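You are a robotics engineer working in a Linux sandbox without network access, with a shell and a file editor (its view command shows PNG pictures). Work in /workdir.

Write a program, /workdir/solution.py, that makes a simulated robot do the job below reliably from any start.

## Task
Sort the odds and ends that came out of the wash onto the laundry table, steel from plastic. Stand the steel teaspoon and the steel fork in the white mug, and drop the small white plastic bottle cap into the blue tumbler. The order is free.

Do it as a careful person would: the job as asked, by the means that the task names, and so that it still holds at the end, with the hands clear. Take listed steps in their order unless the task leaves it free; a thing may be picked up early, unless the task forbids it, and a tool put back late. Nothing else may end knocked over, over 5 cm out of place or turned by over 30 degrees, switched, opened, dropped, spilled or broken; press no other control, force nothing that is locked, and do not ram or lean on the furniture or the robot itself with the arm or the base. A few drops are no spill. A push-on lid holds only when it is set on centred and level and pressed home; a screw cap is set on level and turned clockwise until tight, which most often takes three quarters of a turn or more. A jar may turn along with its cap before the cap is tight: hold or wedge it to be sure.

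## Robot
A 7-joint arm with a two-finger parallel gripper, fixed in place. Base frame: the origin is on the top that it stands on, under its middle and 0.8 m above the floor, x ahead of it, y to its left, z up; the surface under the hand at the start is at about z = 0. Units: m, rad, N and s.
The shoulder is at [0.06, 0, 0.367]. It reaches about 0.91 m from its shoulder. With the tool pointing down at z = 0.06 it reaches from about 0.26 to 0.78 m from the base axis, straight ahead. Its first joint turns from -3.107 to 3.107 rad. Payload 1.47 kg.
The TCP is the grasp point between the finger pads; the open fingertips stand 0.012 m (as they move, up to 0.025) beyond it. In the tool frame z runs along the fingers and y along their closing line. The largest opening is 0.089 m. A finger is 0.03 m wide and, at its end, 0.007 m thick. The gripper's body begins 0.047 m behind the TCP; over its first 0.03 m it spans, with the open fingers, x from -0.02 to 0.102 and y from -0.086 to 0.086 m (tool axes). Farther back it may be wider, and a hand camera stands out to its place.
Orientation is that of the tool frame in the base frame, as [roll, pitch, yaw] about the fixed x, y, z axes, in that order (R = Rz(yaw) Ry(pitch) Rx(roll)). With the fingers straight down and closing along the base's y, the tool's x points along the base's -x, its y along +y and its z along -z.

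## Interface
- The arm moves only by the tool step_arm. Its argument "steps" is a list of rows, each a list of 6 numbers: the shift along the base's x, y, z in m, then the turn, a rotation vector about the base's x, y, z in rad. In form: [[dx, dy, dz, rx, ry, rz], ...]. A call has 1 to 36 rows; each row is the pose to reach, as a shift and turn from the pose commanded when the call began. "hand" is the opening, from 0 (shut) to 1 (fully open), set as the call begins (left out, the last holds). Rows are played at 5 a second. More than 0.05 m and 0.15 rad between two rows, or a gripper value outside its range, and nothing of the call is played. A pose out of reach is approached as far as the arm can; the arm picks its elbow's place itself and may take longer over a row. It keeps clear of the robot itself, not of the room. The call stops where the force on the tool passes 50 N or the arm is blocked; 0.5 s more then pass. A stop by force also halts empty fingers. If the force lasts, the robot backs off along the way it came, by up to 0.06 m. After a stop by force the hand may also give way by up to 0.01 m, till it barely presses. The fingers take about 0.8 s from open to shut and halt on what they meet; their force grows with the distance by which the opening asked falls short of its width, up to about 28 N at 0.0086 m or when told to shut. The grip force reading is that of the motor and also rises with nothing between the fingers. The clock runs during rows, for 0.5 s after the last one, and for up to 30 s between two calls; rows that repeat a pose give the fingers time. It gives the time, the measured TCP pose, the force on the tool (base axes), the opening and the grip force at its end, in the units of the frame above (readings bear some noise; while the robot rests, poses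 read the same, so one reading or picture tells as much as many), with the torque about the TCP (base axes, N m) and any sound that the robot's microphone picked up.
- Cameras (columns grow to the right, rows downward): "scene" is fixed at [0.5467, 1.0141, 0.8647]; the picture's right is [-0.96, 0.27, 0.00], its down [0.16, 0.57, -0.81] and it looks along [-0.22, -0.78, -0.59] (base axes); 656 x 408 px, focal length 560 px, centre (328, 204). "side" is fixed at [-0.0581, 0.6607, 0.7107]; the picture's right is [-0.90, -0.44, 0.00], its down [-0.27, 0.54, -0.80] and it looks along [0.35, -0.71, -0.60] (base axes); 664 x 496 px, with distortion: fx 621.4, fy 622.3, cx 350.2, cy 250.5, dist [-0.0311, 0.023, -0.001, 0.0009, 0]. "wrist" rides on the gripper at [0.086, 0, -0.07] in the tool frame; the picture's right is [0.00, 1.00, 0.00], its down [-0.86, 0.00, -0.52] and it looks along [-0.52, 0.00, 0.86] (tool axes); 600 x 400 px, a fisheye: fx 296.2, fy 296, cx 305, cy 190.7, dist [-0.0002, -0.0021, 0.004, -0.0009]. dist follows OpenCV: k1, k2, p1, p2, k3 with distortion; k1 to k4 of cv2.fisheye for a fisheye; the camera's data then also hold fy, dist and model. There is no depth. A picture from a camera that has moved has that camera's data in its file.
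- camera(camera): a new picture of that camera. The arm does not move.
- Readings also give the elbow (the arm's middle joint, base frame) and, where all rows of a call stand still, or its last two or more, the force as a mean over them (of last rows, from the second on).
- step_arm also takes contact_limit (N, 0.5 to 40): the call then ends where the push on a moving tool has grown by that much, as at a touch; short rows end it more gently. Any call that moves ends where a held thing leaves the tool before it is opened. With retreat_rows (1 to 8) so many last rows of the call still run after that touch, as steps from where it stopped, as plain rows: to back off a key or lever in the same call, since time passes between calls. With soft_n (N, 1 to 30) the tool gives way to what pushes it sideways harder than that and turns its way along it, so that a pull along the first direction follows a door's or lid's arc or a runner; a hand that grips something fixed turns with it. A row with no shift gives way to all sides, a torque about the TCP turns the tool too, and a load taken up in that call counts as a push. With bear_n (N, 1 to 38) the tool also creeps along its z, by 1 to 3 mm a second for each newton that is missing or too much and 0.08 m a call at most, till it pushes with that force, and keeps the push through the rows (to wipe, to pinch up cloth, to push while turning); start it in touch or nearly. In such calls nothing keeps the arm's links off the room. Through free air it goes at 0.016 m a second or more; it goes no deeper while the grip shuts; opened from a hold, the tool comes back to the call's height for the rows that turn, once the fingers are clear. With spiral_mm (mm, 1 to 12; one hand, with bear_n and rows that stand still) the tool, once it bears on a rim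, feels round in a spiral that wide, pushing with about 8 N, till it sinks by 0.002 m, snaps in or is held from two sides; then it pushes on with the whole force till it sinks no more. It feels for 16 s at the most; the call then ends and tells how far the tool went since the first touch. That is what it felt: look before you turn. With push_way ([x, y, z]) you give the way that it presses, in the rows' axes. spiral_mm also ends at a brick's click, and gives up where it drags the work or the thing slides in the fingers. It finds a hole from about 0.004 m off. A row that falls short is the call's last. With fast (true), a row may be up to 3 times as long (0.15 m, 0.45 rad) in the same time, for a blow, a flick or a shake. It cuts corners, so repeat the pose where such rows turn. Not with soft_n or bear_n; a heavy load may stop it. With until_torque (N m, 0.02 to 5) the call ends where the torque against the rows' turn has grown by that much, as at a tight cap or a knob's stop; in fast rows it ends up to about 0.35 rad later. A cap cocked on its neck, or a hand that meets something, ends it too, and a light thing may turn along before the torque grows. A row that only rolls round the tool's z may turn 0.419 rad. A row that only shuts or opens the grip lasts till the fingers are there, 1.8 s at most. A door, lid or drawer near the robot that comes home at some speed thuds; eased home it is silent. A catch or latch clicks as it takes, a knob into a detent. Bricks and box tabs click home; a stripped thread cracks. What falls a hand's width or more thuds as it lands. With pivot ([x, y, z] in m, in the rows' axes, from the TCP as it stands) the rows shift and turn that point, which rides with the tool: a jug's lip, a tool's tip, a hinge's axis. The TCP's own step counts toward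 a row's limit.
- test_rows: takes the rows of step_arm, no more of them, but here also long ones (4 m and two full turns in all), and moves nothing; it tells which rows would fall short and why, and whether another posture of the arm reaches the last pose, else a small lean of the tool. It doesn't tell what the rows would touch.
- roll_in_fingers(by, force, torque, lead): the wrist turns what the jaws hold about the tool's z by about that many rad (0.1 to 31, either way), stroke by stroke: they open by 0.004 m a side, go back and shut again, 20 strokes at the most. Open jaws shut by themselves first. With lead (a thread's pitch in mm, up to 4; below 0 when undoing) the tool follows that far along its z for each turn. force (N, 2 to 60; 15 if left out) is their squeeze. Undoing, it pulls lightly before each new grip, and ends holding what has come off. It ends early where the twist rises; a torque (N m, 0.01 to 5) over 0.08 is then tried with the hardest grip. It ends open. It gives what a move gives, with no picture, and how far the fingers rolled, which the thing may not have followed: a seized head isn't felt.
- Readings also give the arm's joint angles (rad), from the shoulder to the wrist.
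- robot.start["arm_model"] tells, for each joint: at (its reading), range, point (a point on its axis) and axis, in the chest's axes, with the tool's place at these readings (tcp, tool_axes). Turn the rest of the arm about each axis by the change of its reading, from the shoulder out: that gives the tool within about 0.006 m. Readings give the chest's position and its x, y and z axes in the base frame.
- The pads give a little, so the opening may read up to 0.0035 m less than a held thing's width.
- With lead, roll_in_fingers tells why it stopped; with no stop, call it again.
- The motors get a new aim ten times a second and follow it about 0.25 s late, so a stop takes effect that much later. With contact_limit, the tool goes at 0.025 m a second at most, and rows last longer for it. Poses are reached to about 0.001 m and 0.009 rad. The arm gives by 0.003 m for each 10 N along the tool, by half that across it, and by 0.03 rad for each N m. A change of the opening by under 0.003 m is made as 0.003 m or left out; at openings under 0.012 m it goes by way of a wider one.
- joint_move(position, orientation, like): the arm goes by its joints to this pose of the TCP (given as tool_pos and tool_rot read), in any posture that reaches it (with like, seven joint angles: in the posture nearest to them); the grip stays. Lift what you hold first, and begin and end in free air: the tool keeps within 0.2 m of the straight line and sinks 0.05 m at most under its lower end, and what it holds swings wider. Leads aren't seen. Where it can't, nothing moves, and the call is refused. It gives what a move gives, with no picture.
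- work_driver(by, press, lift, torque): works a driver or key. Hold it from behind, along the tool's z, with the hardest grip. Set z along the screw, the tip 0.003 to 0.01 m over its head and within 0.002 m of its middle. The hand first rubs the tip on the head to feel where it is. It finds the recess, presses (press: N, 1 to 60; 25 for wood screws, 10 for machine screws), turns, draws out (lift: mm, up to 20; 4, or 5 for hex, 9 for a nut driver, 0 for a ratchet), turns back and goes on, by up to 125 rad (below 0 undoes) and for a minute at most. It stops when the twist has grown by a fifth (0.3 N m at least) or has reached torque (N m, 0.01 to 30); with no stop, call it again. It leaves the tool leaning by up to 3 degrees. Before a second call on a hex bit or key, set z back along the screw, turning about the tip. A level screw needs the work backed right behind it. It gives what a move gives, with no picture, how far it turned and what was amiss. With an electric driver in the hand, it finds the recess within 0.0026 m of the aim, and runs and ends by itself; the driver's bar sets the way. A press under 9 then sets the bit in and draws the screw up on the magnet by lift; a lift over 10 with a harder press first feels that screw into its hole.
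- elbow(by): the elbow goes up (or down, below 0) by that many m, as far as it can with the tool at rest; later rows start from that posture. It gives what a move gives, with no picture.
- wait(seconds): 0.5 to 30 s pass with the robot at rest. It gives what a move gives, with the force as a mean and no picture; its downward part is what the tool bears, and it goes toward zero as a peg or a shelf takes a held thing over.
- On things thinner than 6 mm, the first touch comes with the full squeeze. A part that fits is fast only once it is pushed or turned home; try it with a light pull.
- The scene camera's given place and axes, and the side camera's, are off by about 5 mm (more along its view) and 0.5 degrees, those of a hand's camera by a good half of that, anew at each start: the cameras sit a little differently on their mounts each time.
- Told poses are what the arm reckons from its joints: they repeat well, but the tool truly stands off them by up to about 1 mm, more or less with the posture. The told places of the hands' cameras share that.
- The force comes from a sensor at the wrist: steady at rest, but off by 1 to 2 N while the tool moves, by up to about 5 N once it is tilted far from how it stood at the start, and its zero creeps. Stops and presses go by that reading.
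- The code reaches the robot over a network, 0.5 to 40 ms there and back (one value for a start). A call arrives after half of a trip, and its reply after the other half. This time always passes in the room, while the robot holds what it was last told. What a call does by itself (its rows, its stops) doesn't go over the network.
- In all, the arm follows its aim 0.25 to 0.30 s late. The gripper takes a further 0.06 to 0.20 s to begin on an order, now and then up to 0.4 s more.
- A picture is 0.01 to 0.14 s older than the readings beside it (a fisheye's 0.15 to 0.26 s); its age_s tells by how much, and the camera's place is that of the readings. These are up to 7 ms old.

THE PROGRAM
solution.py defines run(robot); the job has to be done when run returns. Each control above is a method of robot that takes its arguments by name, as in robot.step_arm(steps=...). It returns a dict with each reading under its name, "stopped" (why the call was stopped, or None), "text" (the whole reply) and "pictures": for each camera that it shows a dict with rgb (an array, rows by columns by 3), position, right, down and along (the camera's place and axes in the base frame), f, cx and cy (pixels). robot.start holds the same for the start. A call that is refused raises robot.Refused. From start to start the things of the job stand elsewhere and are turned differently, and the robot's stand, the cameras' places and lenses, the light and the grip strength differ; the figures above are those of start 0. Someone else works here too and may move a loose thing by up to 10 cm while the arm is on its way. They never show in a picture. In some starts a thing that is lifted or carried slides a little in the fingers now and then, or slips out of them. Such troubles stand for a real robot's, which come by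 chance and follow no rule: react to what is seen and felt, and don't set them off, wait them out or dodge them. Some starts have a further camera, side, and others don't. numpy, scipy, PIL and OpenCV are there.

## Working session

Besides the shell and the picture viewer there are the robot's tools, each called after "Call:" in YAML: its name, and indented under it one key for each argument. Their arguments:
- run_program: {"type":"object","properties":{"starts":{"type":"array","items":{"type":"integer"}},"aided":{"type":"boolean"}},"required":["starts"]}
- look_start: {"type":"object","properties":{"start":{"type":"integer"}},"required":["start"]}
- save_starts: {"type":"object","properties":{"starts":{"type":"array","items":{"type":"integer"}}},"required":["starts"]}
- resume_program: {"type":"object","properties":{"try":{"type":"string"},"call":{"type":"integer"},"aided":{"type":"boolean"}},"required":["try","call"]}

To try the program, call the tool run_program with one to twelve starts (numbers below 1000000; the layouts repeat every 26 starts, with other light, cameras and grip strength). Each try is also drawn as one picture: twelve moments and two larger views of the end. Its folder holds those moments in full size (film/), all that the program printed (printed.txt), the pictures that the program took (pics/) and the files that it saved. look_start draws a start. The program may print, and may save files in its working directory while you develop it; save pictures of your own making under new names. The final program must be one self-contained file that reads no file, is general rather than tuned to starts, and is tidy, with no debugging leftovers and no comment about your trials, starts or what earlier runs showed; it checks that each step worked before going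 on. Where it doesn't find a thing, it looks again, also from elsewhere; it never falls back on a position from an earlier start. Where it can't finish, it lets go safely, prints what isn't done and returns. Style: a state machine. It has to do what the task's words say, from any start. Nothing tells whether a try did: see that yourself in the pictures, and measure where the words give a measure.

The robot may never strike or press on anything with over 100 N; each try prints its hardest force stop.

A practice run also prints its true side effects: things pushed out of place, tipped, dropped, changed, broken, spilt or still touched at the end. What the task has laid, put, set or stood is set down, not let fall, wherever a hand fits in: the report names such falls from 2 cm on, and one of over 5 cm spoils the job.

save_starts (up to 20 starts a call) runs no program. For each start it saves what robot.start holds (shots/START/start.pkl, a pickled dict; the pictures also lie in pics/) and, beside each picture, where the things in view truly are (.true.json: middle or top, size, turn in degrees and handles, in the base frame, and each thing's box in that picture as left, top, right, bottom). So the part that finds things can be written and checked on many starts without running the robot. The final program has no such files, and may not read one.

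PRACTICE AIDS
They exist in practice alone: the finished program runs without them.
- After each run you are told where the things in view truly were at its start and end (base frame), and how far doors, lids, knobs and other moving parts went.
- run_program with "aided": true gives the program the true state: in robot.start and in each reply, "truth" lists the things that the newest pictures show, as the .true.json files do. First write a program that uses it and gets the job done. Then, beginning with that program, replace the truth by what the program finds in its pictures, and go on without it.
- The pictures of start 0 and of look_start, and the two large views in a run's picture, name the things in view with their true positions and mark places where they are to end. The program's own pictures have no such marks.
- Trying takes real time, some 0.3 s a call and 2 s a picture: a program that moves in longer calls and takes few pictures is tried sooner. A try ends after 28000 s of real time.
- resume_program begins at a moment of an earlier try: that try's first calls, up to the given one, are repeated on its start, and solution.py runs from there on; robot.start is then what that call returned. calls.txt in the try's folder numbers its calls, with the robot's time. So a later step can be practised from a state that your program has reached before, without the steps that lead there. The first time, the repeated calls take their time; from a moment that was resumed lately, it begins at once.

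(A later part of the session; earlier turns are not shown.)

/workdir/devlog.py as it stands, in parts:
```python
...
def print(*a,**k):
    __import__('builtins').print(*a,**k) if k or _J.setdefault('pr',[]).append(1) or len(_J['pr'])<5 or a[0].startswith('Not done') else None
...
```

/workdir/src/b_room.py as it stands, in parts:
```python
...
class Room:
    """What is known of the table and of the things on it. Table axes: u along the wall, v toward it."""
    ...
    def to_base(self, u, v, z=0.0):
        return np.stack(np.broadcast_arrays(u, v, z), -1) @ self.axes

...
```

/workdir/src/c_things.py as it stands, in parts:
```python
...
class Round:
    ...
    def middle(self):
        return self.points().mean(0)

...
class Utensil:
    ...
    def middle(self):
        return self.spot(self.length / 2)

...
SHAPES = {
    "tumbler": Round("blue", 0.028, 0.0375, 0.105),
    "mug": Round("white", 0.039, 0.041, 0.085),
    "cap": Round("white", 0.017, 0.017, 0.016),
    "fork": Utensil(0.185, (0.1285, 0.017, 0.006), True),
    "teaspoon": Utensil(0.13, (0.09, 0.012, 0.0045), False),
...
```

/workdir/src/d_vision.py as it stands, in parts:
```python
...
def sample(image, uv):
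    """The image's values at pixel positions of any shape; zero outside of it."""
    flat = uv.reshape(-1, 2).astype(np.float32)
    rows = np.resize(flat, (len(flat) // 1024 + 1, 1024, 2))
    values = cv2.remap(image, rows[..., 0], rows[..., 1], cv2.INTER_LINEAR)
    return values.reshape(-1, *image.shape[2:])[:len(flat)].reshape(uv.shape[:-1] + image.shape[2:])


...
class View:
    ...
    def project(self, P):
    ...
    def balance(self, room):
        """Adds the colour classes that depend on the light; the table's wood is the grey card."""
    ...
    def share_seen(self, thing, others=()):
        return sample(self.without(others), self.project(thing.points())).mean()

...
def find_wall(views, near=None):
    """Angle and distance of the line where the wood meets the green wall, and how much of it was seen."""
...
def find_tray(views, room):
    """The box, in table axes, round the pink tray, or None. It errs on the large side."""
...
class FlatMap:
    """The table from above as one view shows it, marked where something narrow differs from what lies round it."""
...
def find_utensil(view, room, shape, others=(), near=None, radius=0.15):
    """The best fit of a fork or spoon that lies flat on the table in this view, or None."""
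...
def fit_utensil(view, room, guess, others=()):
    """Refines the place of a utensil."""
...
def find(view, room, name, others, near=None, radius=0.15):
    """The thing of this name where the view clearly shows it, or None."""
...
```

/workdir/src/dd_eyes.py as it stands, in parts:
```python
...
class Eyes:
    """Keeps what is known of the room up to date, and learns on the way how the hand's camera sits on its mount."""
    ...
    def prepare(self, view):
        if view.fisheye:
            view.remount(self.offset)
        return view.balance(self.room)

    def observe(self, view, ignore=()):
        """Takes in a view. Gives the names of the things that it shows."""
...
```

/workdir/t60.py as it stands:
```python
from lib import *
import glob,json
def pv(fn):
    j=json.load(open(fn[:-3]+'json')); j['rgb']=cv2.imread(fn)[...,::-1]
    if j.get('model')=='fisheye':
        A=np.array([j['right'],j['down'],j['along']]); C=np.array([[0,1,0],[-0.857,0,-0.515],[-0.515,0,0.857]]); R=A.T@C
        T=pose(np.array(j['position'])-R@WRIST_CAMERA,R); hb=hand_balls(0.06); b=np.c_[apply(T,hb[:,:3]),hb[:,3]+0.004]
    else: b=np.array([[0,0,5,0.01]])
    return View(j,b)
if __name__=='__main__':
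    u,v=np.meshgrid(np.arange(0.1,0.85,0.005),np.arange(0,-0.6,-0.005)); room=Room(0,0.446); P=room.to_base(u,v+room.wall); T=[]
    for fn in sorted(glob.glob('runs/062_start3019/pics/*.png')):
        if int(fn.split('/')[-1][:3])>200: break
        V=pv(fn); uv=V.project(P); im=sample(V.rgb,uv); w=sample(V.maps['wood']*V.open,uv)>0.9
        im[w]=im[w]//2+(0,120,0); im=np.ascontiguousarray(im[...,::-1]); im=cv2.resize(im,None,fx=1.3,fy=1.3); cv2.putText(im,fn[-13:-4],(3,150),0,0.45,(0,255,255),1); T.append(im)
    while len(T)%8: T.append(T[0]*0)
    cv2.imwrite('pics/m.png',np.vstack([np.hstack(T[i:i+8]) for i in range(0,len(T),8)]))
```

View /workdir/pics/m.png

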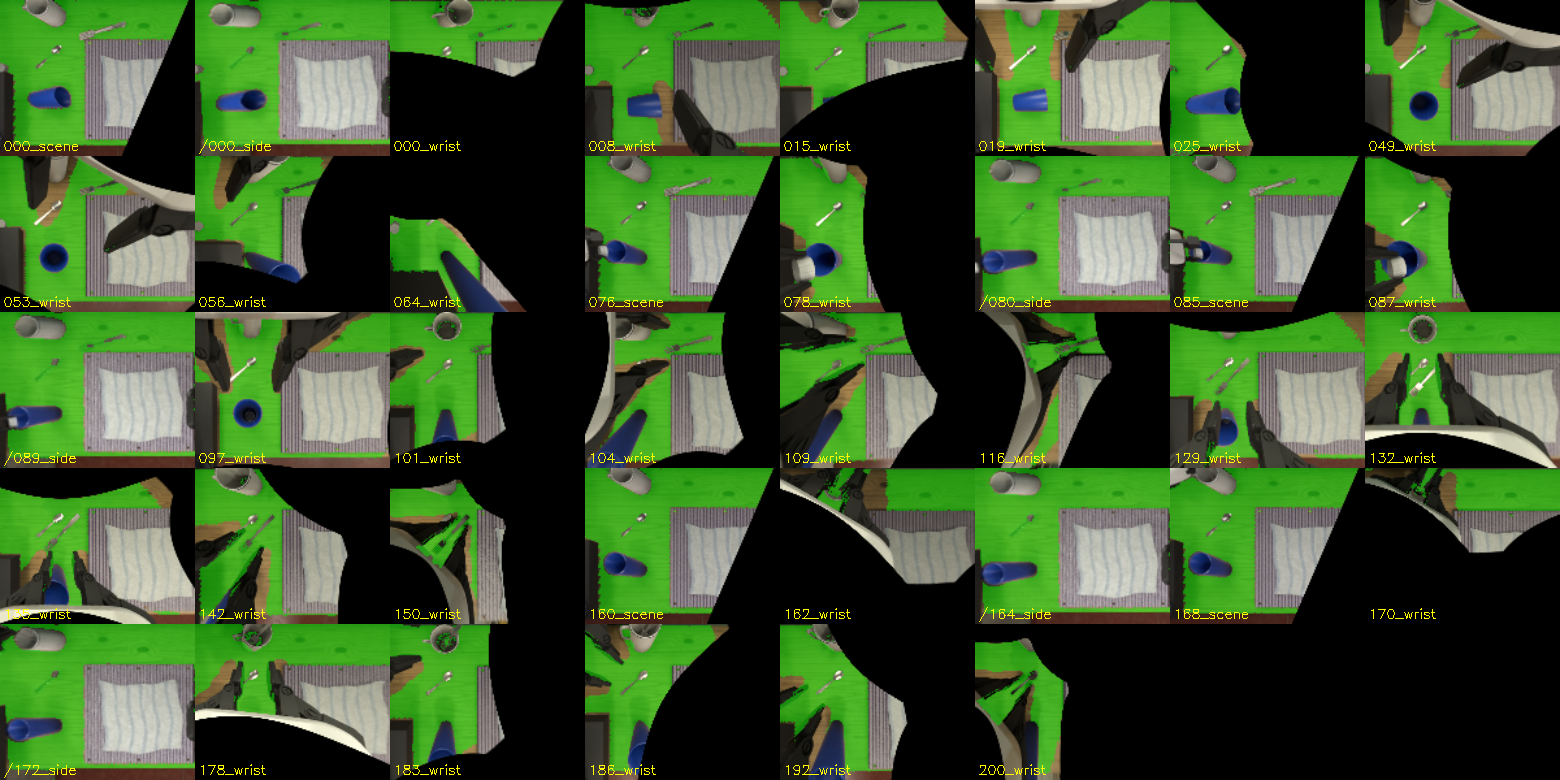

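```bash
cd /workdir && cat > t61.py <<'EOF'
from t60 import *
fs=sorted(glob.glob('runs/062_start3019/pics/*.png')); views=[pv(f) for f in fs[:3]]
a,d,_=find_wall(views); room=Room(a,d); eyes=Eyes(room); room.tray=find_tray([eyes.prepare(v) for v in views],room)
def row(): 
    return ' '.join(str(max([y for y in range(38,52) if room.wood_depth[x+90,y+90]>0.025],default=0)) for x in range(10,36,2))
for v in sorted(views,key=lambda v: not v.fisheye): eyes.observe(v); print(row())
for fn in fs[3:]:
    n=int(fn.split('/')[-1][:3])
    if n>217: break
    if 'wrist' not in fn or n in (78,87,116,150,162,170,200): continue
    eyes.observe(eyes.prepare(pv(fn)),(['cap'] if n>70 else [])+(['fork'] if n>155 else []))
    print(n,row(),{k:np.round(t.at,3).tolist() for k,t in room.things.items()},round(np.degrees(room.things['teaspoon'].yaw)))
for y in range(50,36,-1): print(y,''.join('#' if room.wood[x+90,y+90] else '.' for x in range(0,45)),''.join(str(min(9,max(0,round(room.wood_depth[x+90,y+90]*100)))) for x in range(0,45)))
EOF
OMP_NUM_THREADS=1 python t61.py; grep -n "def points" -A8 src/c_things.py | sed -n 10,30p; grep -n "def gap" -A5 src/c_things.py | sed -n 8,20p; sed -n 175,221p src/d_vision.py; sed -n 128,137p src/e_plans.py
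```

```text
0 0 0 0 0 0 0 40 40 40 41 51 51
40 40 40 40 40 40 40 40 40 40 43 51 51
40 40 40 40 40 40 40 40 40 40 43 51 51
8 40 41 41 41 41 41 41 41 41 41 43 51 51 {'mug': [0.382, 0.316], 'fork': [0.329, 0.496], 'tumbler': [0.058, 0.316], 'cap': [0.179, 0.114], 'teaspoon': [0.225, 0.287]} 49
15 40 41 41 41 41 41 41 41 41 41 43 51 51 {'mug': [0.382, 0.316], 'fork': [0.329, 0.495], 'tumbler': [0.058, 0.315], 'cap': [0.179, 0.114], 'teaspoon': [0.225, 0.287]} 50
19 41 41 41 41 41 41 41 41 41 41 43 51 51 {'mug': [0.382, 0.316], 'fork': [0.329, 0.495], 'tumbler': [0.06, 0.316], 'cap': [0.179, 0.114], 'teaspoon': [0.225, 0.287]} 50
25 41 41 41 41 41 41 41 41 41 41 43 51 51 {'mug': [0.381, 0.316], 'fork': [0.328, 0.494], 'tumbler': [0.059, 0.316], 'cap': [0.18, 0.114], 'teaspoon': [0.225, 0.286]} 47
49 41 41 41 41 41 41 41 41 41 41 44 51 51 {'mug': [0.381, 0.316], 'fork': [0.328, 0.494], 'tumbler': [0.056, 0.309], 'cap': [0.18, 0.114], 'teaspoon': [0.225, 0.286]} 49
53 41 41 41 41 41 41 41 41 41 41 44 51 51 {'mug': [0.381, 0.316], 'fork': [0.328, 0.494], 'tumbler': [0.056, 0.309], 'cap': [0.18, 0.114], 'teaspoon': [0.225, 0.286]} 49
56 41 41 41 41 41 41 41 41 41 41 45 51 51 {'mug': [0.381, 0.315], 'fork': [0.328, 0.494], 'tumbler': [0.056, 0.309], 'cap': [0.18, 0.114], 'teaspoon': [0.225, 0.286]} 50
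64 41 41 41 41 41 41 41 41 41 41 45 51 51 {'mug': [0.381, 0.315], 'fork': [0.328, 0.494], 'tumbler': [0.043, 0.322], 'cap': [0.18, 0.115], 'teaspoon': [0.225, 0.286]} 50
97 41 41 41 41 41 41 41 41 41 41 45 51 51 {'mug': [0.381, 0.315], 'fork': [0.328, 0.494], 'tumbler': [0.055, 0.31], 'cap': [0.18, 0.115], 'teaspoon': [0.225, 0.286]} 50
101 41 41 41 41 41 41 41 41 41 41 45 51 51 {'mug': [0.381, 0.315], 'fork': [0.328, 0.494], 'tumbler': [0.055, 0.31], 'cap': [0.18, 0.115], 'teaspoon': [0.225, 0.286]} 49
104 41 41 41 41 41 41 41 41 41 42 45 51 51 {'mug': [0.381, 0.315], 'fork': [0.328, 0.494], 'tumbler': [0.055, 0.31], 'cap': [0.18, 0.115], 'teaspoon': [0.225, 0.286]} 49
109 41 41 41 41 41 41 41 41 41 42 45 51 51 {'mug': [0.381, 0.315], 'fork': [0.328, 0.494], 'tumbler': [0.055, 0.31], 'cap': [0.18, 0.115], 'teaspoon': [0.225, 0.286]} 49
129 41 41 41 41 41 41 41 41 41 42 45 51 51 {'mug': [0.381, 0.315], 'fork': [0.199, 0.334], 'tumbler': [0.055, 0.311], 'cap': [0.18, 0.115], 'teaspoon': [0.225, 0.286]} 49
132 41 41 41 41 41 41 41 41 41 42 45 51 51 {'mug': [0.381, 0.315], 'fork': [0.199, 0.334], 'tumbler': [0.055, 0.311], 'cap': [0.18, 0.115], 'teaspoon': [0.225, 0.286]} 49
135 41 41 41 41 41 41 41 41 41 42 45 51 51 {'mug': [0.381, 0.315], 'fork': [0.199, 0.334], 'tumbler': [0.055, 0.311], 'cap': [0.18, 0.115], 'teaspoon': [0.225, 0.286]} 49
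142 41 41 41 41 41 41 41 41 41 42 45 51 51 {'mug': [0.381, 0.315], 'fork': [0.199, 0.334], 'tumbler': [0.055, 0.311], 'cap': [0.18, 0.115], 'teaspoon': [0.225, 0.286]} 49
178 41 41 41 41 41 41 41 41 41 42 45 51 51 {'mug': [0.381, 0.315], 'fork': [0.199, 0.334], 'tumbler': [0.055, 0.311], 'cap': [0.18, 0.115], 'teaspoon': [0.225, 0.286]} 49
183 41 41 41 41 41 41 41 41 41 42 45 51 51 {'mug': [0.381, 0.315], 'fork': [0.199, 0.334], 'tumbler': [0.055, 0.311], 'cap': [0.18, 0.115], 'teaspoon': [0.225, 0.286]} 49
186 41 41 41 41 41 41 41 41 41 42 45 51 51 {'mug': [0.381, 0.315], 'fork': [0.199, 0.334], 'tumbler': [0.055, 0.311], 'cap': [0.18, 0.115], 'teaspoon': [0.225, 0.286]} 49
192 41 41 41 41 41 41 41 41 41 42 45 51 51 {'mug': [0.381, 0.315], 'fork': [0.199, 0.334], 'tumbler': [0.054, 0.311], 'cap': [0.18, 0.115], 'teaspoon': [0.225, 0.286]} 49
211 41 41 41 41 41 41 41 41 41 42 45 51 51 {'mug': [0.381, 0.315], 'fork': [0.199, 0.334], 'tumbler': [0.054, 0.31], 'cap': [0.18, 0.115], 'teaspoon': [0.225, 0.286]} 49
--
109:    def points(self):
110-        side = heading(self.yaw + np.pi / 2) * 0.012
111-        line = self.spot(np.linspace(0, self.length, 6))
112-        return np.vstack([line - side, line + side])
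113-
114-    @property
115-    def middle(self):
116-        return self.spot(self.length / 2)
117-
--
137:    def points(self):
138-        return (np.array([self.foot, self.top])[:, None] + 0.01 * heading(np.arange(4) * np.pi / 2)).reshape(-1, 3)
139-
140-    def handle_gap(self, P):
141-        """Distance from the part that stands out of the mug."""
142-        return rod_gap(P, self.at_height(0.08), self.top, 0.007)
143-
144-    def gap(self, P):
145-        along, length = unit(self.top - self.foot), np.linalg.norm(self.top - self.foot)
120:    def gap(self, P, hollow=False):
121-        ends = self.spot([0.005, self.handle[0], self.handle[0] + 0.008, self.length - 0.008]) - 0.006 * UP
122-        return np.minimum(rod_gap(P, *ends[:2], 0.009), rod_gap(P, *ends[2:], 0.014))
123-
124-
125-@dataclass(frozen=True)
--
144:    def gap(self, P):
145-        along, length = unit(self.top - self.foot), np.linalg.norm(self.top - self.foot)
146-        across = unit(np.cross(UP, along) + 1e-9)
147-        Q = (P - self.foot) @ np.array([along, across, np.cross(along, across)]).T
148-        return np.minimum(box_gap(Q, (0, -0.012, -0.002), (0.3 * length, 0.012, 0.002)),
149-                          box_gap(Q, (0, -0.005, -0.002), (length, 0.005, 0.002)))
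def climb(score, start, steps):
    """Improves the parameters start on ever finer grids; score rates many sets of them at once."""
    best = np.array(start, float)
    grid = np.stack(np.meshgrid(*[np.arange(-2, 3)] * len(best)), -1).reshape(-1, len(best))
    grid = grid[np.argsort(np.abs(grid).sum(1), kind="stable")[:140]]
    for step in steps:
        trials = best + grid * step
        scores = score(trials, step[0])
        best = trials[scores.argmax()]
    return best, float(scores.max())


def outline_score(view, shape, at, lying, blur, mask, bleed=1.0):
    """How well the shape's colour fills its outline and stops there, from 0 to 1, for many places at once.

    bleed: by how many pixels the colour runs over the outline."""
    uv = view.project(shape.rings(at, lying))
    corner = np.take_along_axis(uv, (uv @ heading(np.linspace(0, 2 * np.pi, 24, endpoint=False))[:, :2].T)
                                .argmax(1)[..., None], 1)
    edge = np.roll(corner, -1, 1) - corner
    length = np.linalg.norm(edge, axis=-1)
    outward = (edge[..., ::-1] * (1, -1) / (length[..., None] + 1e-9))[:, :, None]
    rim = corner[:, :, None] + np.array([1 / 6, 1 / 2, 5 / 6])[:, None] * edge[:, :, None]
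    rim = rim + np.reshape(bleed, (-1, 1, 1, 1)) * outward
    middle = uv.mean(1)[:, None, None]
    pixels = view.focal[0] / np.linalg.norm(np.c_[at, np.zeros(len(at))] - view.position, axis=1)
    band = np.maximum(1.2, (blur + 0.0012) * pixels)[:, None, None, None]
    layers = np.dstack([view.maps[shape.colour], mask, view.maps.get("faint " + shape.colour, view.maps[shape.colour])])
    inside, outside = (sample(layers, rim + side * band * outward) for side in (-1, 1))
    core = np.max([sample(view.maps[shape.colour], rim + share * (middle - rim))
                   for share in ((0.2, 0.5) if shape.is_vessel else (0.7,))], 0)
    weight = length[..., None] * inside[..., 1] * outside[..., 1]
    total = np.maximum(weight.sum((1, 2)), 0.7 * 3 * length.sum(1))
    contrast = (weight * (inside - outside)[..., ::2].max(-1)).sum((1, 2)) / total
    filled = (weight * core).sum((1, 2)) / (weight.sum((1, 2)) + 1e-6)
    return contrast * (0.3 + 0.7 * filled)


def search_places(room, near, radius, step):
    u, v = np.meshgrid(np.arange(*TABLE_SPAN, step), room.wall - np.arange(0.01, TABLE_DEPTH, step))
    P = room.to_base(u, v).reshape(-1, 3)
    keep = room.on_table(P)
    if near is not None:
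        keep &= np.linalg.norm(P[:, :2] - near, axis=1) < radius
    return P[keep, :2]




def utensil_holds(room, name, utensil, spots, skews, pitches):
    """Pinches across a utensil. With a skew the jaws turn it on the table as they shut."""
    before = room.gap(utensil.points(), (name,)).min()
    for from_end, skew in product(spots, np.radians(skews)):
        turned = utensil.turned(skew, from_end)
        halfway = utensil.turned(skew / 2, from_end)
        if room.gap(np.vstack([turned.points(), halfway.points()]), (name,)).min() < min(before, 0.004):
            continueTraceback (most recent call last):
  File "/workdir/t61.py", line 12, in <module>
    print(n,row(),{k:np.round(t.at,3).tolist() for k,t in room.things.items()},round(np.degrees(room.things['teaspoon'].yaw)))
                                                                                                ~~~~~~~~~~~^^^^^^^^^^^^
KeyError: 'teaspoon'
```

```bash
cd /workdir && cat > t62.py <<'EOF'
from t60 import *
T=[]
for k in ('211','217','264','399'):
    fn=f'runs/062_start3019/pics/{k}_wrist.png'; V=pv(fn); print(k,V.position,V.axes[2])
    x,y=np.meshgrid(np.arange(0.15,0.35,0.0005),np.arange(0.48,0.36,-0.0005)); im=np.ascontiguousarray(sample(V.rgb,V.project(np.stack([x,y,0*x+0.002],-1)))[...,::-1])
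    for yy in (0.40,0.41,0.42,0.43,0.44): r=int((0.48-yy)/0.0005); im[r,::6]=(0,255,255); cv2.putText(im,str(yy),(0,r),0,0.4,(0,255,255),1)
    T.append(im)
    room=Room(0,0.446); V.balance(room); s=find(V,room,'teaspoon',[],(0.25,0.41),0.04); print(s and (s.at,np.degrees(s.yaw),s.score))
cv2.imwrite('pics/m.png',np.vstack([np.hstack(T[:2]),np.hstack(T[2:])]))
EOF
python t62.py; sed -n 285,400p src/d_vision.py
```

```text
211 [0.251 0.41  0.333] [-0.141 -0.08  -0.987]
((np.float64(0.25045), np.float64(0.41455000000000064)), np.float64(349.1405633073038), 0.8889039754867554)
217 [0.251 0.41  0.253] [-0.166 -0.004 -0.986]
((np.float64(0.2528500000000001), np.float64(0.41370000000000057)), np.float64(349.14056330730375), 0.9077225923538208)
264 [0.252 0.41  0.253] [ 0.08  -0.141 -0.987]
((np.float64(0.2477000000000001), np.float64(0.4100000000000006)), np.float64(348.9686759687645), 0.8940078020095825)
399 [0.294 0.413 0.215] [-0.514  0.049 -0.856]
None
    return ground


class FlatMap:
    """The table from above as one view shows it, marked where something narrow differs from what lies round it."""

    def __init__(self, view, room, others, low, high, cell):
        self.room, self.low, self.cell = room, np.array(low), cell
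        u, v = np.meshgrid(np.arange(low[0], high[0], cell), np.arange(low[1], high[1], cell))
        P = room.to_base(u, v, 0.002)
        uv = view.project(P)
        tray = cv2.dilate(cv2.morphologyEx(view.maps["pink"], cv2.MORPH_OPEN, np.ones((3, 3))), np.ones((7, 7)))
        self.valid = ((sample(view.without(others) - tray, uv) > 0.9) & room.on_table(P)).astype(np.float32)
        rgb = sample(view.smooth, uv)
        ground = bare_ground(rgb, self.valid, sample(view.maps["wood"], uv), cell)
        (tint, light), (ground_tint, ground_light) = tints(rgb), tints(ground)
        self.odd = self.valid * ramp(np.hypot(np.linalg.norm(tint - ground_tint, axis=-1),
                                              0.4 * np.maximum(np.abs(light - ground_light) - 0.25, 0)), 0.05, 0.33)

    def read(self, P):
        return sample(np.dstack([self.odd, self.valid]), ((P @ self.room.axes.T)[..., :2] - self.low) / self.cell)


def stencil(shape, cell):
    """Points on and round a utensil, from its middle, and how far each is covered by it."""
    along, across = np.meshgrid(np.arange(-shape.length / 2 - 0.012, shape.length / 2 + 0.012, 0.0005),
                                np.arange(-0.022, 0.0221, 0.0005))
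    on = shape.covers(along, across)
    near = distance_transform_edt(~on) * 0.0005 < 0.009
    soft = cv2.GaussianBlur(on.astype(np.float32), (0, 0), 0.7 * cell / 0.0005)
    pick = (slice(None, None, round(cell / 0.0005)),) * 2
    return tuple(x[pick][near[pick]] for x in (along, across, soft))


def flat_score(flat, points, trials, share=0.85):
    """How well a utensil's stencil matches the map at each (x, y, yaw), up to 1 if this share of it is in sight."""
    along, across, cover = points
    P = (np.c_[trials[:, :2], np.zeros(len(trials))][:, None] + heading(trials[:, 2])[:, None] * along[:, None]
         + heading(trials[:, 2] + np.pi / 2)[:, None] * across[:, None])
    odd, valid = np.moveaxis(flat.read(P), -1, 0)
    count = valid.sum(1, keepdims=True) + 1e-6
    a = valid * (odd - (valid * odd).sum(1, keepdims=True) / count)
    b = valid * (cover - (valid * cover).sum(1, keepdims=True) / count)
    match = (a * b).sum(1) / np.sqrt(((a * a).sum(1) + 0.004 * count[:, 0]) * (b * b).sum(1) + 1e-9)
    return match * np.sqrt(np.minimum(1, (valid * cover).sum(1) / cover.sum() / share))


def find_utensil(view, room, shape, others=(), near=None, radius=0.15):
    """The best fit of a fork or spoon that lies flat on the table in this view, or None."""
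    places = search_places(room, near, radius, 0.005)
    if not len(places):
        return None
    Q = places @ room.axes[:2, :2].T
    flat = FlatMap(view, room, others, Q.min(0) - 0.11, Q.max(0) + 0.11, 0.002)
    along, across, cover = points = stencil(shape, 0.002)
    allowed = np.zeros(flat.odd.shape, np.uint8)
    allowed[tuple(((Q - flat.low) / flat.cell).round().astype(int).T[::-1])] = 1
    allowed = cv2.dilate(allowed, np.ones((5, 5))) > 0
    size, trials = int(shape.length / 2 / flat.cell) + 10, []
    for yaw in np.radians(np.arange(0, 360, 5)):
        offset = (np.outer(along, heading(yaw)) + np.outer(across, heading(yaw + np.pi / 2))) @ room.axes[:2].T
        kernel = np.zeros((2 * size + 1,) * 2, np.float32)
        np.add.at(kernel, tuple((offset / flat.cell + size).round().astype(int).T[::-1]), cover - cover.mean())
        response = cv2.filter2D(flat.odd, -1, kernel, borderType=cv2.BORDER_CONSTANT) * allowed
        peaks = np.argwhere(allowed & (response == cv2.dilate(response, np.ones((9, 9)))))
        peaks = peaks[np.argsort(-response[tuple(peaks.T)])[:20]]
        trials += [(*room.to_base(*(flat.low + peak[::-1] * flat.cell))[:2], yaw) for peak in peaks]
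    if not trials:
        return None
    trials, found = np.array(trials), []
    scores = flat_score(flat, points, trials)
    for _ in range(6):
        start = trials[scores.argmax()]
        found.append(climb(lambda x, _: flat_score(flat, points, x), start, np.outer((1, 0.5), (0.002, 0.002, 0.03))))
        apart = trials - start
        scores[(np.linalg.norm(apart[:, :2], axis=1) < 0.03) & (np.cos(apart[:, 2]) > 0.8)] = -1
    x = max(found, key=lambda f: f[1])[0]
    return fit_utensil(view, room, replace(shape, at=tuple(x[:2]), yaw=x[2]), others)


def fit_utensil(view, room, guess, others=()):
    """Refines the place of a utensil."""
    middle = (guess.middle @ room.axes.T)[:2]
    flat = FlatMap(view, room, others, middle - 0.14, middle + 0.14, 0.001)
    pixel = np.linalg.norm(guess.middle - view.position) / view.focal[0]
    points = stencil(guess, 0.001 if pixel < 0.0012 else 0.0015)
    x, score = climb(lambda x, _: flat_score(flat, points, x), (*guess.at, guess.yaw),
                     np.outer((1, 0.5, 0.2), (0.0015, 0.0015, 0.015)))
    return replace(guess, at=tuple(x[:2]), yaw=x[2], score=score)


def lies_there(view, room, utensil):
    """Whether a view from right over its handle shows the utensil at its known place, and not farther along."""
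    middle = (utensil.middle @ room.axes.T)[:2]
    flat = FlatMap(view, room, (), middle - 0.2, middle + 0.2, 0.001)
    along, aside = (x.reshape(-1, 1) for x in np.meshgrid(np.arange(-20, 21) * 0.005, np.arange(-4, 5) * 0.001))
    at = utensil.middle + along * heading(utensil.yaw) + aside * heading(utensil.yaw + np.pi / 2)
    scores = flat_score(flat, stencil(utensil, 0.0015), np.c_[at[:, :2], np.full(len(at), utensil.yaw)], 0.1)
    shift = np.abs(along[:, 0])
    return scores[shift < 0.012].max() > max(0.45, scores[shift > 0.03].max() - 0.2)


def find(view, room, name, others, near=None, radius=0.15):
    """The thing of this name where the view clearly shows it, or None."""
    shape = SHAPES[name]
    if isinstance(shape, Utensil):
        fit = find_utensil(view, room, shape, others, near, radius)
    else:
        fit = find_round(view, room, shape, others, near, radius, may_lie=name != "mug")
    if fit is None or fit.score < {"tumbler": 0.5, "mug": 0.58, "cap": 0.8}.get(name, 0.74):
        return None
    fit = replace(fit, error=view.error_at(fit.middle) / view.share_seen(fit, others).clip(0.4, 1) ** 2)
    return replace(fit, ears=find_ears([view], fit)) if name == "mug" else fit


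def floor_contrast(view, tumbler, height=0.018):
```

View /workdir/pics/m.png

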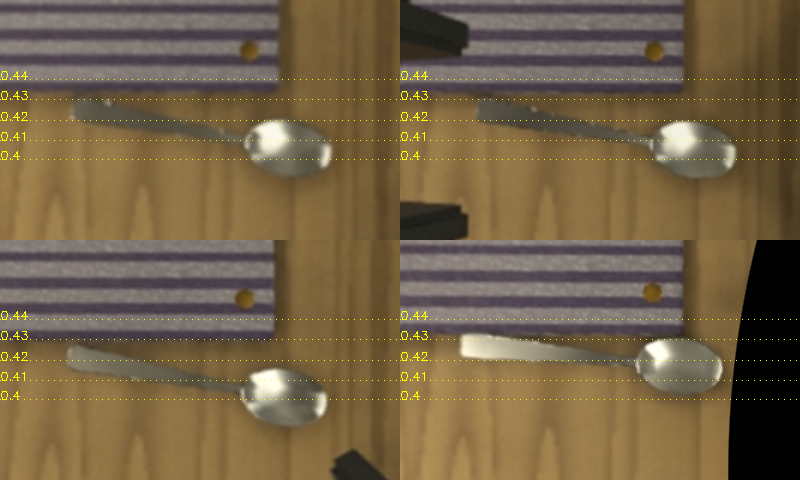

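```bash
cd /workdir && grep -n "GRID_\|\.wood\b\|wood_depth\|wood_gap\|add_wood\|error_at" src/*.py | cut -c1-150; sed -n 60,100p src/a_arm.py; cat t35.py
```

```text
src/0_head.py:30:GRID_CELL, GRID_REACH = 0.01, 90                        # the map of the table: cell size, cells to each side
src/b_room.py:37:        self.wood = np.zeros((2 * GRID_REACH,) * 2, bool)     # where bare table has been seen, over the base's x and y
src/b_room.py:61:    def wood_gap(self, P):
src/b_room.py:63:        cells = (P[..., :2] / GRID_CELL + GRID_REACH).round().astype(int).clip(0, 2 * GRID_REACH - 1)
src/b_room.py:64:        return self.wood_depth[cells[..., 0], cells[..., 1]]
src/b_room.py:66:    def add_wood(self, shows_wood):
src/b_room.py:68:        P = np.stack(np.mgrid[-GRID_REACH:GRID_REACH, -GRID_REACH:GRID_REACH, :1], -1)[:, :, 0] * GRID_CELL
src/b_room.py:69:        self.wood |= shows_wood(P)
src/b_room.py:71:            self.wood |= thing.gap(P) < 0.01
src/b_room.py:72:        wood = cv2.morphologyEx(self.wood.astype(np.uint8), cv2.MORPH_CLOSE, np.ones((5, 5))) > 0
src/b_room.py:74:        self.wood_depth = (distance_transform_edt(wood) - distance_transform_edt(~wood)) * GRID_CELL
src/b_room.py:79:        return np.minimum.reduce([self.wood_gap(P)] + [vessel.gap(P * (1, 1, 0)) for vessel in vessels])
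src/d_vision.py:119:    def error_at(self, point):
src/d_vision.py:169:                    found.append((view.error_at(room.to_base(u, v).mean((0, 1))), edges[last]))
src/d_vision.py:396:    fit = replace(fit, error=view.error_at(fit.middle) / view.share_seen(fit, others).clip(0.4, 1) ** 2)
src/dd_eyes.py:54:        self.room.add_wood(lambda P: sample(view.maps["wood"] * view.open, view.project(P)) > 0.9)
src/dd_eyes.py:61:        if not new and view.error_at(old.middle) < 0.006 and view.share_seen(old, others) > 0.85:
src/e_plans.py:190:        gaps = np.minimum(room.gap(swept, (name,)), room.wood_gap(swept)).min(1)
src/e_plans.py:308:        border = room.wood_gap(points).min()

def finger_reach(opening):
    """How far the fingertips stand beyond the TCP; they swing back as the jaws open."""
    return np.interp(opening, [0, 0.011, 0.022, 0.031, 0.044, 0.062, 0.075, 0.089],
                     [0.0244, 0.0251, 0.0254, 0.025, 0.0238, 0.0208, 0.0172, 0.012])


@lru_cache
def hand_balls(opening):
    """Balls that cover the whole gripper at this opening, in the tool's frame."""
    half, tip = opening / 2, finger_reach(opening)
    rows = []
    for side in (-1, 1):
        rows += [(x, side * (half + 0.0035), tip - 0.0035, 0.0035) for x in (-0.0115, 0, 0.0115)]
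        rows += [(x, side * (half + 0.005), tip - back, 0.005) for x in (-0.01, 0.01) for back in (0.013, 0.023)]
        rows += [(x, side * (half + 0.007), tip - back, 0.008) for x in (-0.008, 0.008) for back in (0.035, 0.048)]
        rows += [(0, side * (half + 0.012), tip - 0.06, 0.016), (0, side * (half + 0.026), tip - 0.08, 0.017)]
    return np.vstack([rows, BODY_BALLS])


def lowest(T, opening, load=None):
    """The height of the lowest point of the hand and of its load, at one tool pose or many."""
    balls = hand_balls(opening) if load is None else np.vstack([hand_balls(opening), load])
    return (apply(T, balls[:, :3])[..., 2] - balls[:, 3]).min(-1)


class Arm:
    """Forward and inverse kinematics for many postures at once."""

    def __init__(self, start):
        model, chest = start["arm_model"], np.array(start["chest position"])
        points, axes = np.array(model["point"]) + chest, unit(model["axis"])
        tool = pose(np.array(model["tcp"]) + chest,
                    Rotation.from_matrix(np.array(model["tool_axes"]).T).as_matrix())
        for i, angle in enumerate(model["at"]):
            R = turn(axes[i], -angle)
            back = pose(points[i] - R @ points[i], R)
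            points[i + 1:], axes[i + 1:], tool = apply(back, points[i + 1:]), axes[i + 1:] @ R.T, back @ tool
        self.points, self.axes, self.tool, self.shoulder = points, axes, tool, points[0]
        self.low, self.high = (np.array(model["range"]) + [JOINT_MARGIN, -JOINT_MARGIN]).T
        self.cross = np.array([np.cross(np.eye(3), a) for a in axes])
from t16 import *
def why(a):
    l,name,at,yaw=a
    job=setup(l); room=job.room; room.things=layout(l)|{'mug':room.things['mug'],'tumbler':room.things['tumbler']}
    room.things[name]=replace(SHAPES[name],at=at,**({} if name=='cap' else dict(yaw=np.radians(yaw)))); job.name=name; P=job.planner; t0=time.time()
    C=list(drags(room,name)); t1=time.time(); o=next(job.options(C,0.0,None,(name,)),None)
    return l,name,len(C),'%.0f+%.0fs'%(t1-t0,time.time()-t1),o and (o[0][5][:3,3],o[0][5][:3,2],o[0][7][:3,3]-o[0][5][:3,3],round(o[2],2))
if __name__=='__main__':
  with Pool(2) as p:
    for r in p.imap(why,[(23,'teaspoon',(0.091,-0.103),-119),(4,'teaspoon',(0.155,-0.024),49),(15,'teaspoon',(0.146,0.14),81),(21,'teaspoon',(0.283,0.045),4),(24,'cap',(0.48,-0.107),0),(10,'teaspoon',(0.104,0.109),-35),(15,'teaspoon',(0.129,0.113),81)]): print(*r)
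```

```bash
cd /workdir && cat > t63.py <<'EOF'
from t60 import *
room=Room(0,0.446); tr=replace(SHAPES['teaspoon'],at=(0.245,0.42),yaw=np.radians(-5))
T=[]
for fn in sorted(glob.glob('runs/062_start3019/pics/*wrist.png')):
    n=int(fn.split('/')[-1][:3])
    if n<270: continue
    V=pv(fn).balance(room)
    if V.share_seen(tr)<0.5: continue
    f=fit_utensil(V,room,tr); g=find_utensil(V,room,SHAPES['teaspoon'],(),tr.at,0.06)
    print(n,V.position.round(2),round(V.share_seen(tr),2),'true %.2f'%f.score,np.round(f.at,3),round(np.degrees(f.yaw)),'| found %.2f'%g.score,np.round(g.at,3),round(np.degrees(g.yaw)))
    m=(tr.middle@room.axes.T)[:2]; fl=FlatMap(V,room,(),m-0.14,m+0.14,0.001)
    u,v=np.meshgrid(np.arange(m[0]-0.14,m[0]+0.14,0.001),np.arange(m[1]-0.14,m[1]+0.14,0.001)); im=sample(V.rgb,V.project(room.to_base(u,v,0.002)))[...,::-1]
    t=np.hstack([im[50:230,100:180],np.dstack([fl.odd*255]*3).astype(np.uint8)[50:230,100:180]]).copy(); cv2.putText(t,f'{n} {f.score:.2f}',(2,12),0,0.4,(0,255,255),1); T.append(t)
while len(T)%9: T.append(T[0]*0)
cv2.imwrite('pics/m.png',np.vstack([np.hstack(T[i:i+9]) for i in range(0,len(T),9)]))
EOF
OMP_NUM_THREADS=1 python t63.py
```

```text
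275 [0.22 0.46 0.33] 1.0 true 0.60 [0.24  0.416] -4 | found 0.59 [0.239 0.415] 355
282 [0.09 0.27 0.33] 0.75 true 0.13 [0.25  0.415] -8 | found 0.53 [0.258 0.465] 234
297 [0.3  0.45 0.33] 0.93 true 0.62 [0.242 0.421] -6 | found 0.62 [0.241 0.421] 354
319 [0.1  0.52 0.33] 0.83 true 0.68 [0.243 0.42 ] -8 | found 0.68 [0.243 0.421] 351
334 [0.33 0.31 0.33] 1.0 true 0.67 [0.241 0.421] -5 | found 0.67 [0.241 0.421] 355
337 [0.34 0.34 0.33] 1.0 true 0.66 [0.241 0.421] -6 | found 0.66 [0.241 0.421] 354
347 [0.29 0.07 0.33] 0.92 true 0.53 [0.248 0.421] -4 | found 0.54 [0.254 0.441] 330
354 [0.17 0.27 0.32] 1.0 true 0.71 [0.248 0.422] -5 | found 0.72 [0.248 0.421] 355
361 [0.32 0.12 0.33] 0.67 true 0.16 [0.25  0.425] -3 | found 0.50 [0.306 0.426] 292
368 [0.3  0.45 0.33] 1.0 true 0.52 [0.247 0.42 ] -5 | found 0.52 [0.247 0.42 ] 355
375 [0.26 0.33 0.23] 0.5 true 0.29 [0.248 0.42 ] -2 | found 0.57 [0.195 0.438] 180
389 [0.1  0.52 0.33] 1.0 true 0.74 [0.245 0.422] -7 | found 0.74 [0.245 0.422] 353
392 [0.34 0.29 0.33] 0.5 true 0.37 [0.248 0.423] -8 | found 0.66 [0.209 0.475] 328
395 [0.25 0.42 0.25] 1.0 true 0.76 [0.244 0.422] -5 | found 0.76 [0.243 0.422] 355
399 [0.29 0.41 0.22] 1.0 true 0.63 [0.245 0.421] -7 | found 0.63 [0.245 0.421] 353
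409 [0.32 0.38 0.32] 1.0 true 0.69 [0.246 0.423] -6 | found 0.69 [0.246 0.423] 354
413 [0.09 0.27 0.33] 1.0 true 0.73 [0.249 0.422] -5 | found 0.74 [0.249 0.422] 355
419 [0.24 0.42 0.25] 1.0 true 0.74 [0.248 0.419] -6 | found 0.74 [0.248 0.419] 354
427 [0.12 0.43 0.21] 1.0 true 0.84 [0.244 0.415] -6 | found 0.84 [0.244 0.415] 354
435 [0.24 0.42 0.33] 1.0 true 0.76 [0.24  0.418] -5 | found 0.76 [0.24  0.418] 355
438 [0.34 0.29 0.33] 1.0 true 0.67 [0.241 0.421] -5 | found 0.67 [0.241 0.421] 355
442 [0.24 0.46 0.25] 1.0 true 0.77 [0.24  0.418] -6 | found 0.77 [0.241 0.418] 354
453 [0.21 0.47 0.33] 1.0 true 0.81 [0.241 0.422] -5 | found 0.81 [0.241 0.421] 355
456 [0.38 0.31 0.33] 1.0 true 0.61 [0.244 0.424] -6 | found 0.61 [0.244 0.424] 354
460 [0.28 0.44 0.25] 1.0 true 0.80 [0.242 0.422] -5 | found 0.80 [0.242 0.422] 355
465 [0.29 0.41 0.21] 1.0 true 0.60 [0.246 0.422] -6 | found 0.60 [0.246 0.422] 354
474 [0.1  0.33 0.34] 1.0 true 0.62 [0.248 0.423] -5 | found 0.62 [0.248 0.423] 355
481 [-0.05  0.35  0.14] 1.0 true 0.67 [0.246 0.418] -6 | found 0.67 [0.246 0.418] 354
495 [0.2  0.26 0.42] 0.92 true 0.71 [0.244 0.415] -4 | found 0.71 [0.243 0.415] 356
497 [0.2  0.26 0.42] 0.92 true 0.70 [0.244 0.416] -3 | found 0.70 [0.243 0.415] 356
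```

View /workdir/pics/m.png

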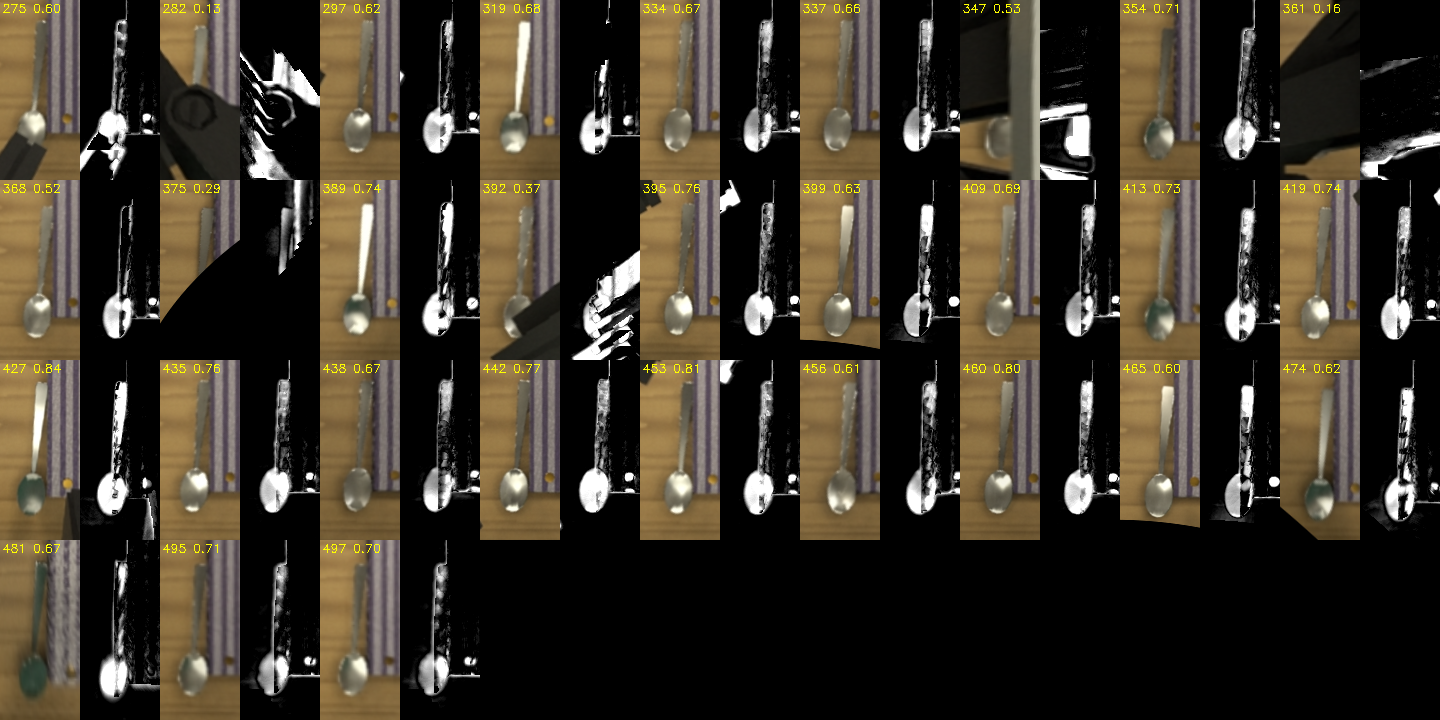

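```bash
cd /workdir && ls && wc -l src/*.py
```

```text
build.py
carve.py
chk.py
cp.py
dev.py
devlog.py
e.py
e1.py
ed.py
edge.py
idle.py
lib.py
offs.sh
old
ov.py
p1.py
pics
probe.py
probe10.py
probe2.py
probe3.py
probe4.py
probe5.py
probe6.py
probe7.py
probe8.py
probe9.py
runs
seat.sh
sh.sh
shots
solution.py
src
start0
t1.py
t10.py
t11.py
t12.py
t13.py
t14.py
t15.py
t16.py
t17.py
t17.txt
t17s.sh
t18.py
t19.py
t2.py
t20.py
t21.py
t22.py
t23.py
t24.py
t25.py
t26.py
t27.py
t28.py
t29.py
t3.py
t30.py
t31.py
t32.py
t33.py
t34.py
t35.py
t36.py
t37.py
t38.py
t39.py
t4.py
t40.py
t41.py
t42.py
t43.py
t44.py
t45.py
t46.py
t47.py
t48.py
t49.py
t5.py
t50.py
t51.py
t52.py
t53.py
t54.py
t55.py
t56.py
t57.py
t58.py
t59.py
t6.py
t60.py
t61.py
t62.py
t63.py
t7.py
t8.py
t9.py
tab.py
wall.py
walls.pkl
    37 src/0_head.py
   137 src/a_arm.py
   258 src/b_room.py
   174 src/c_things.py
   517 src/d_vision.py
   113 src/dd_eyes.py
   344 src/e_plans.py
   108 src/f_body.py
   519 src/g_job.py
  2207 total
```

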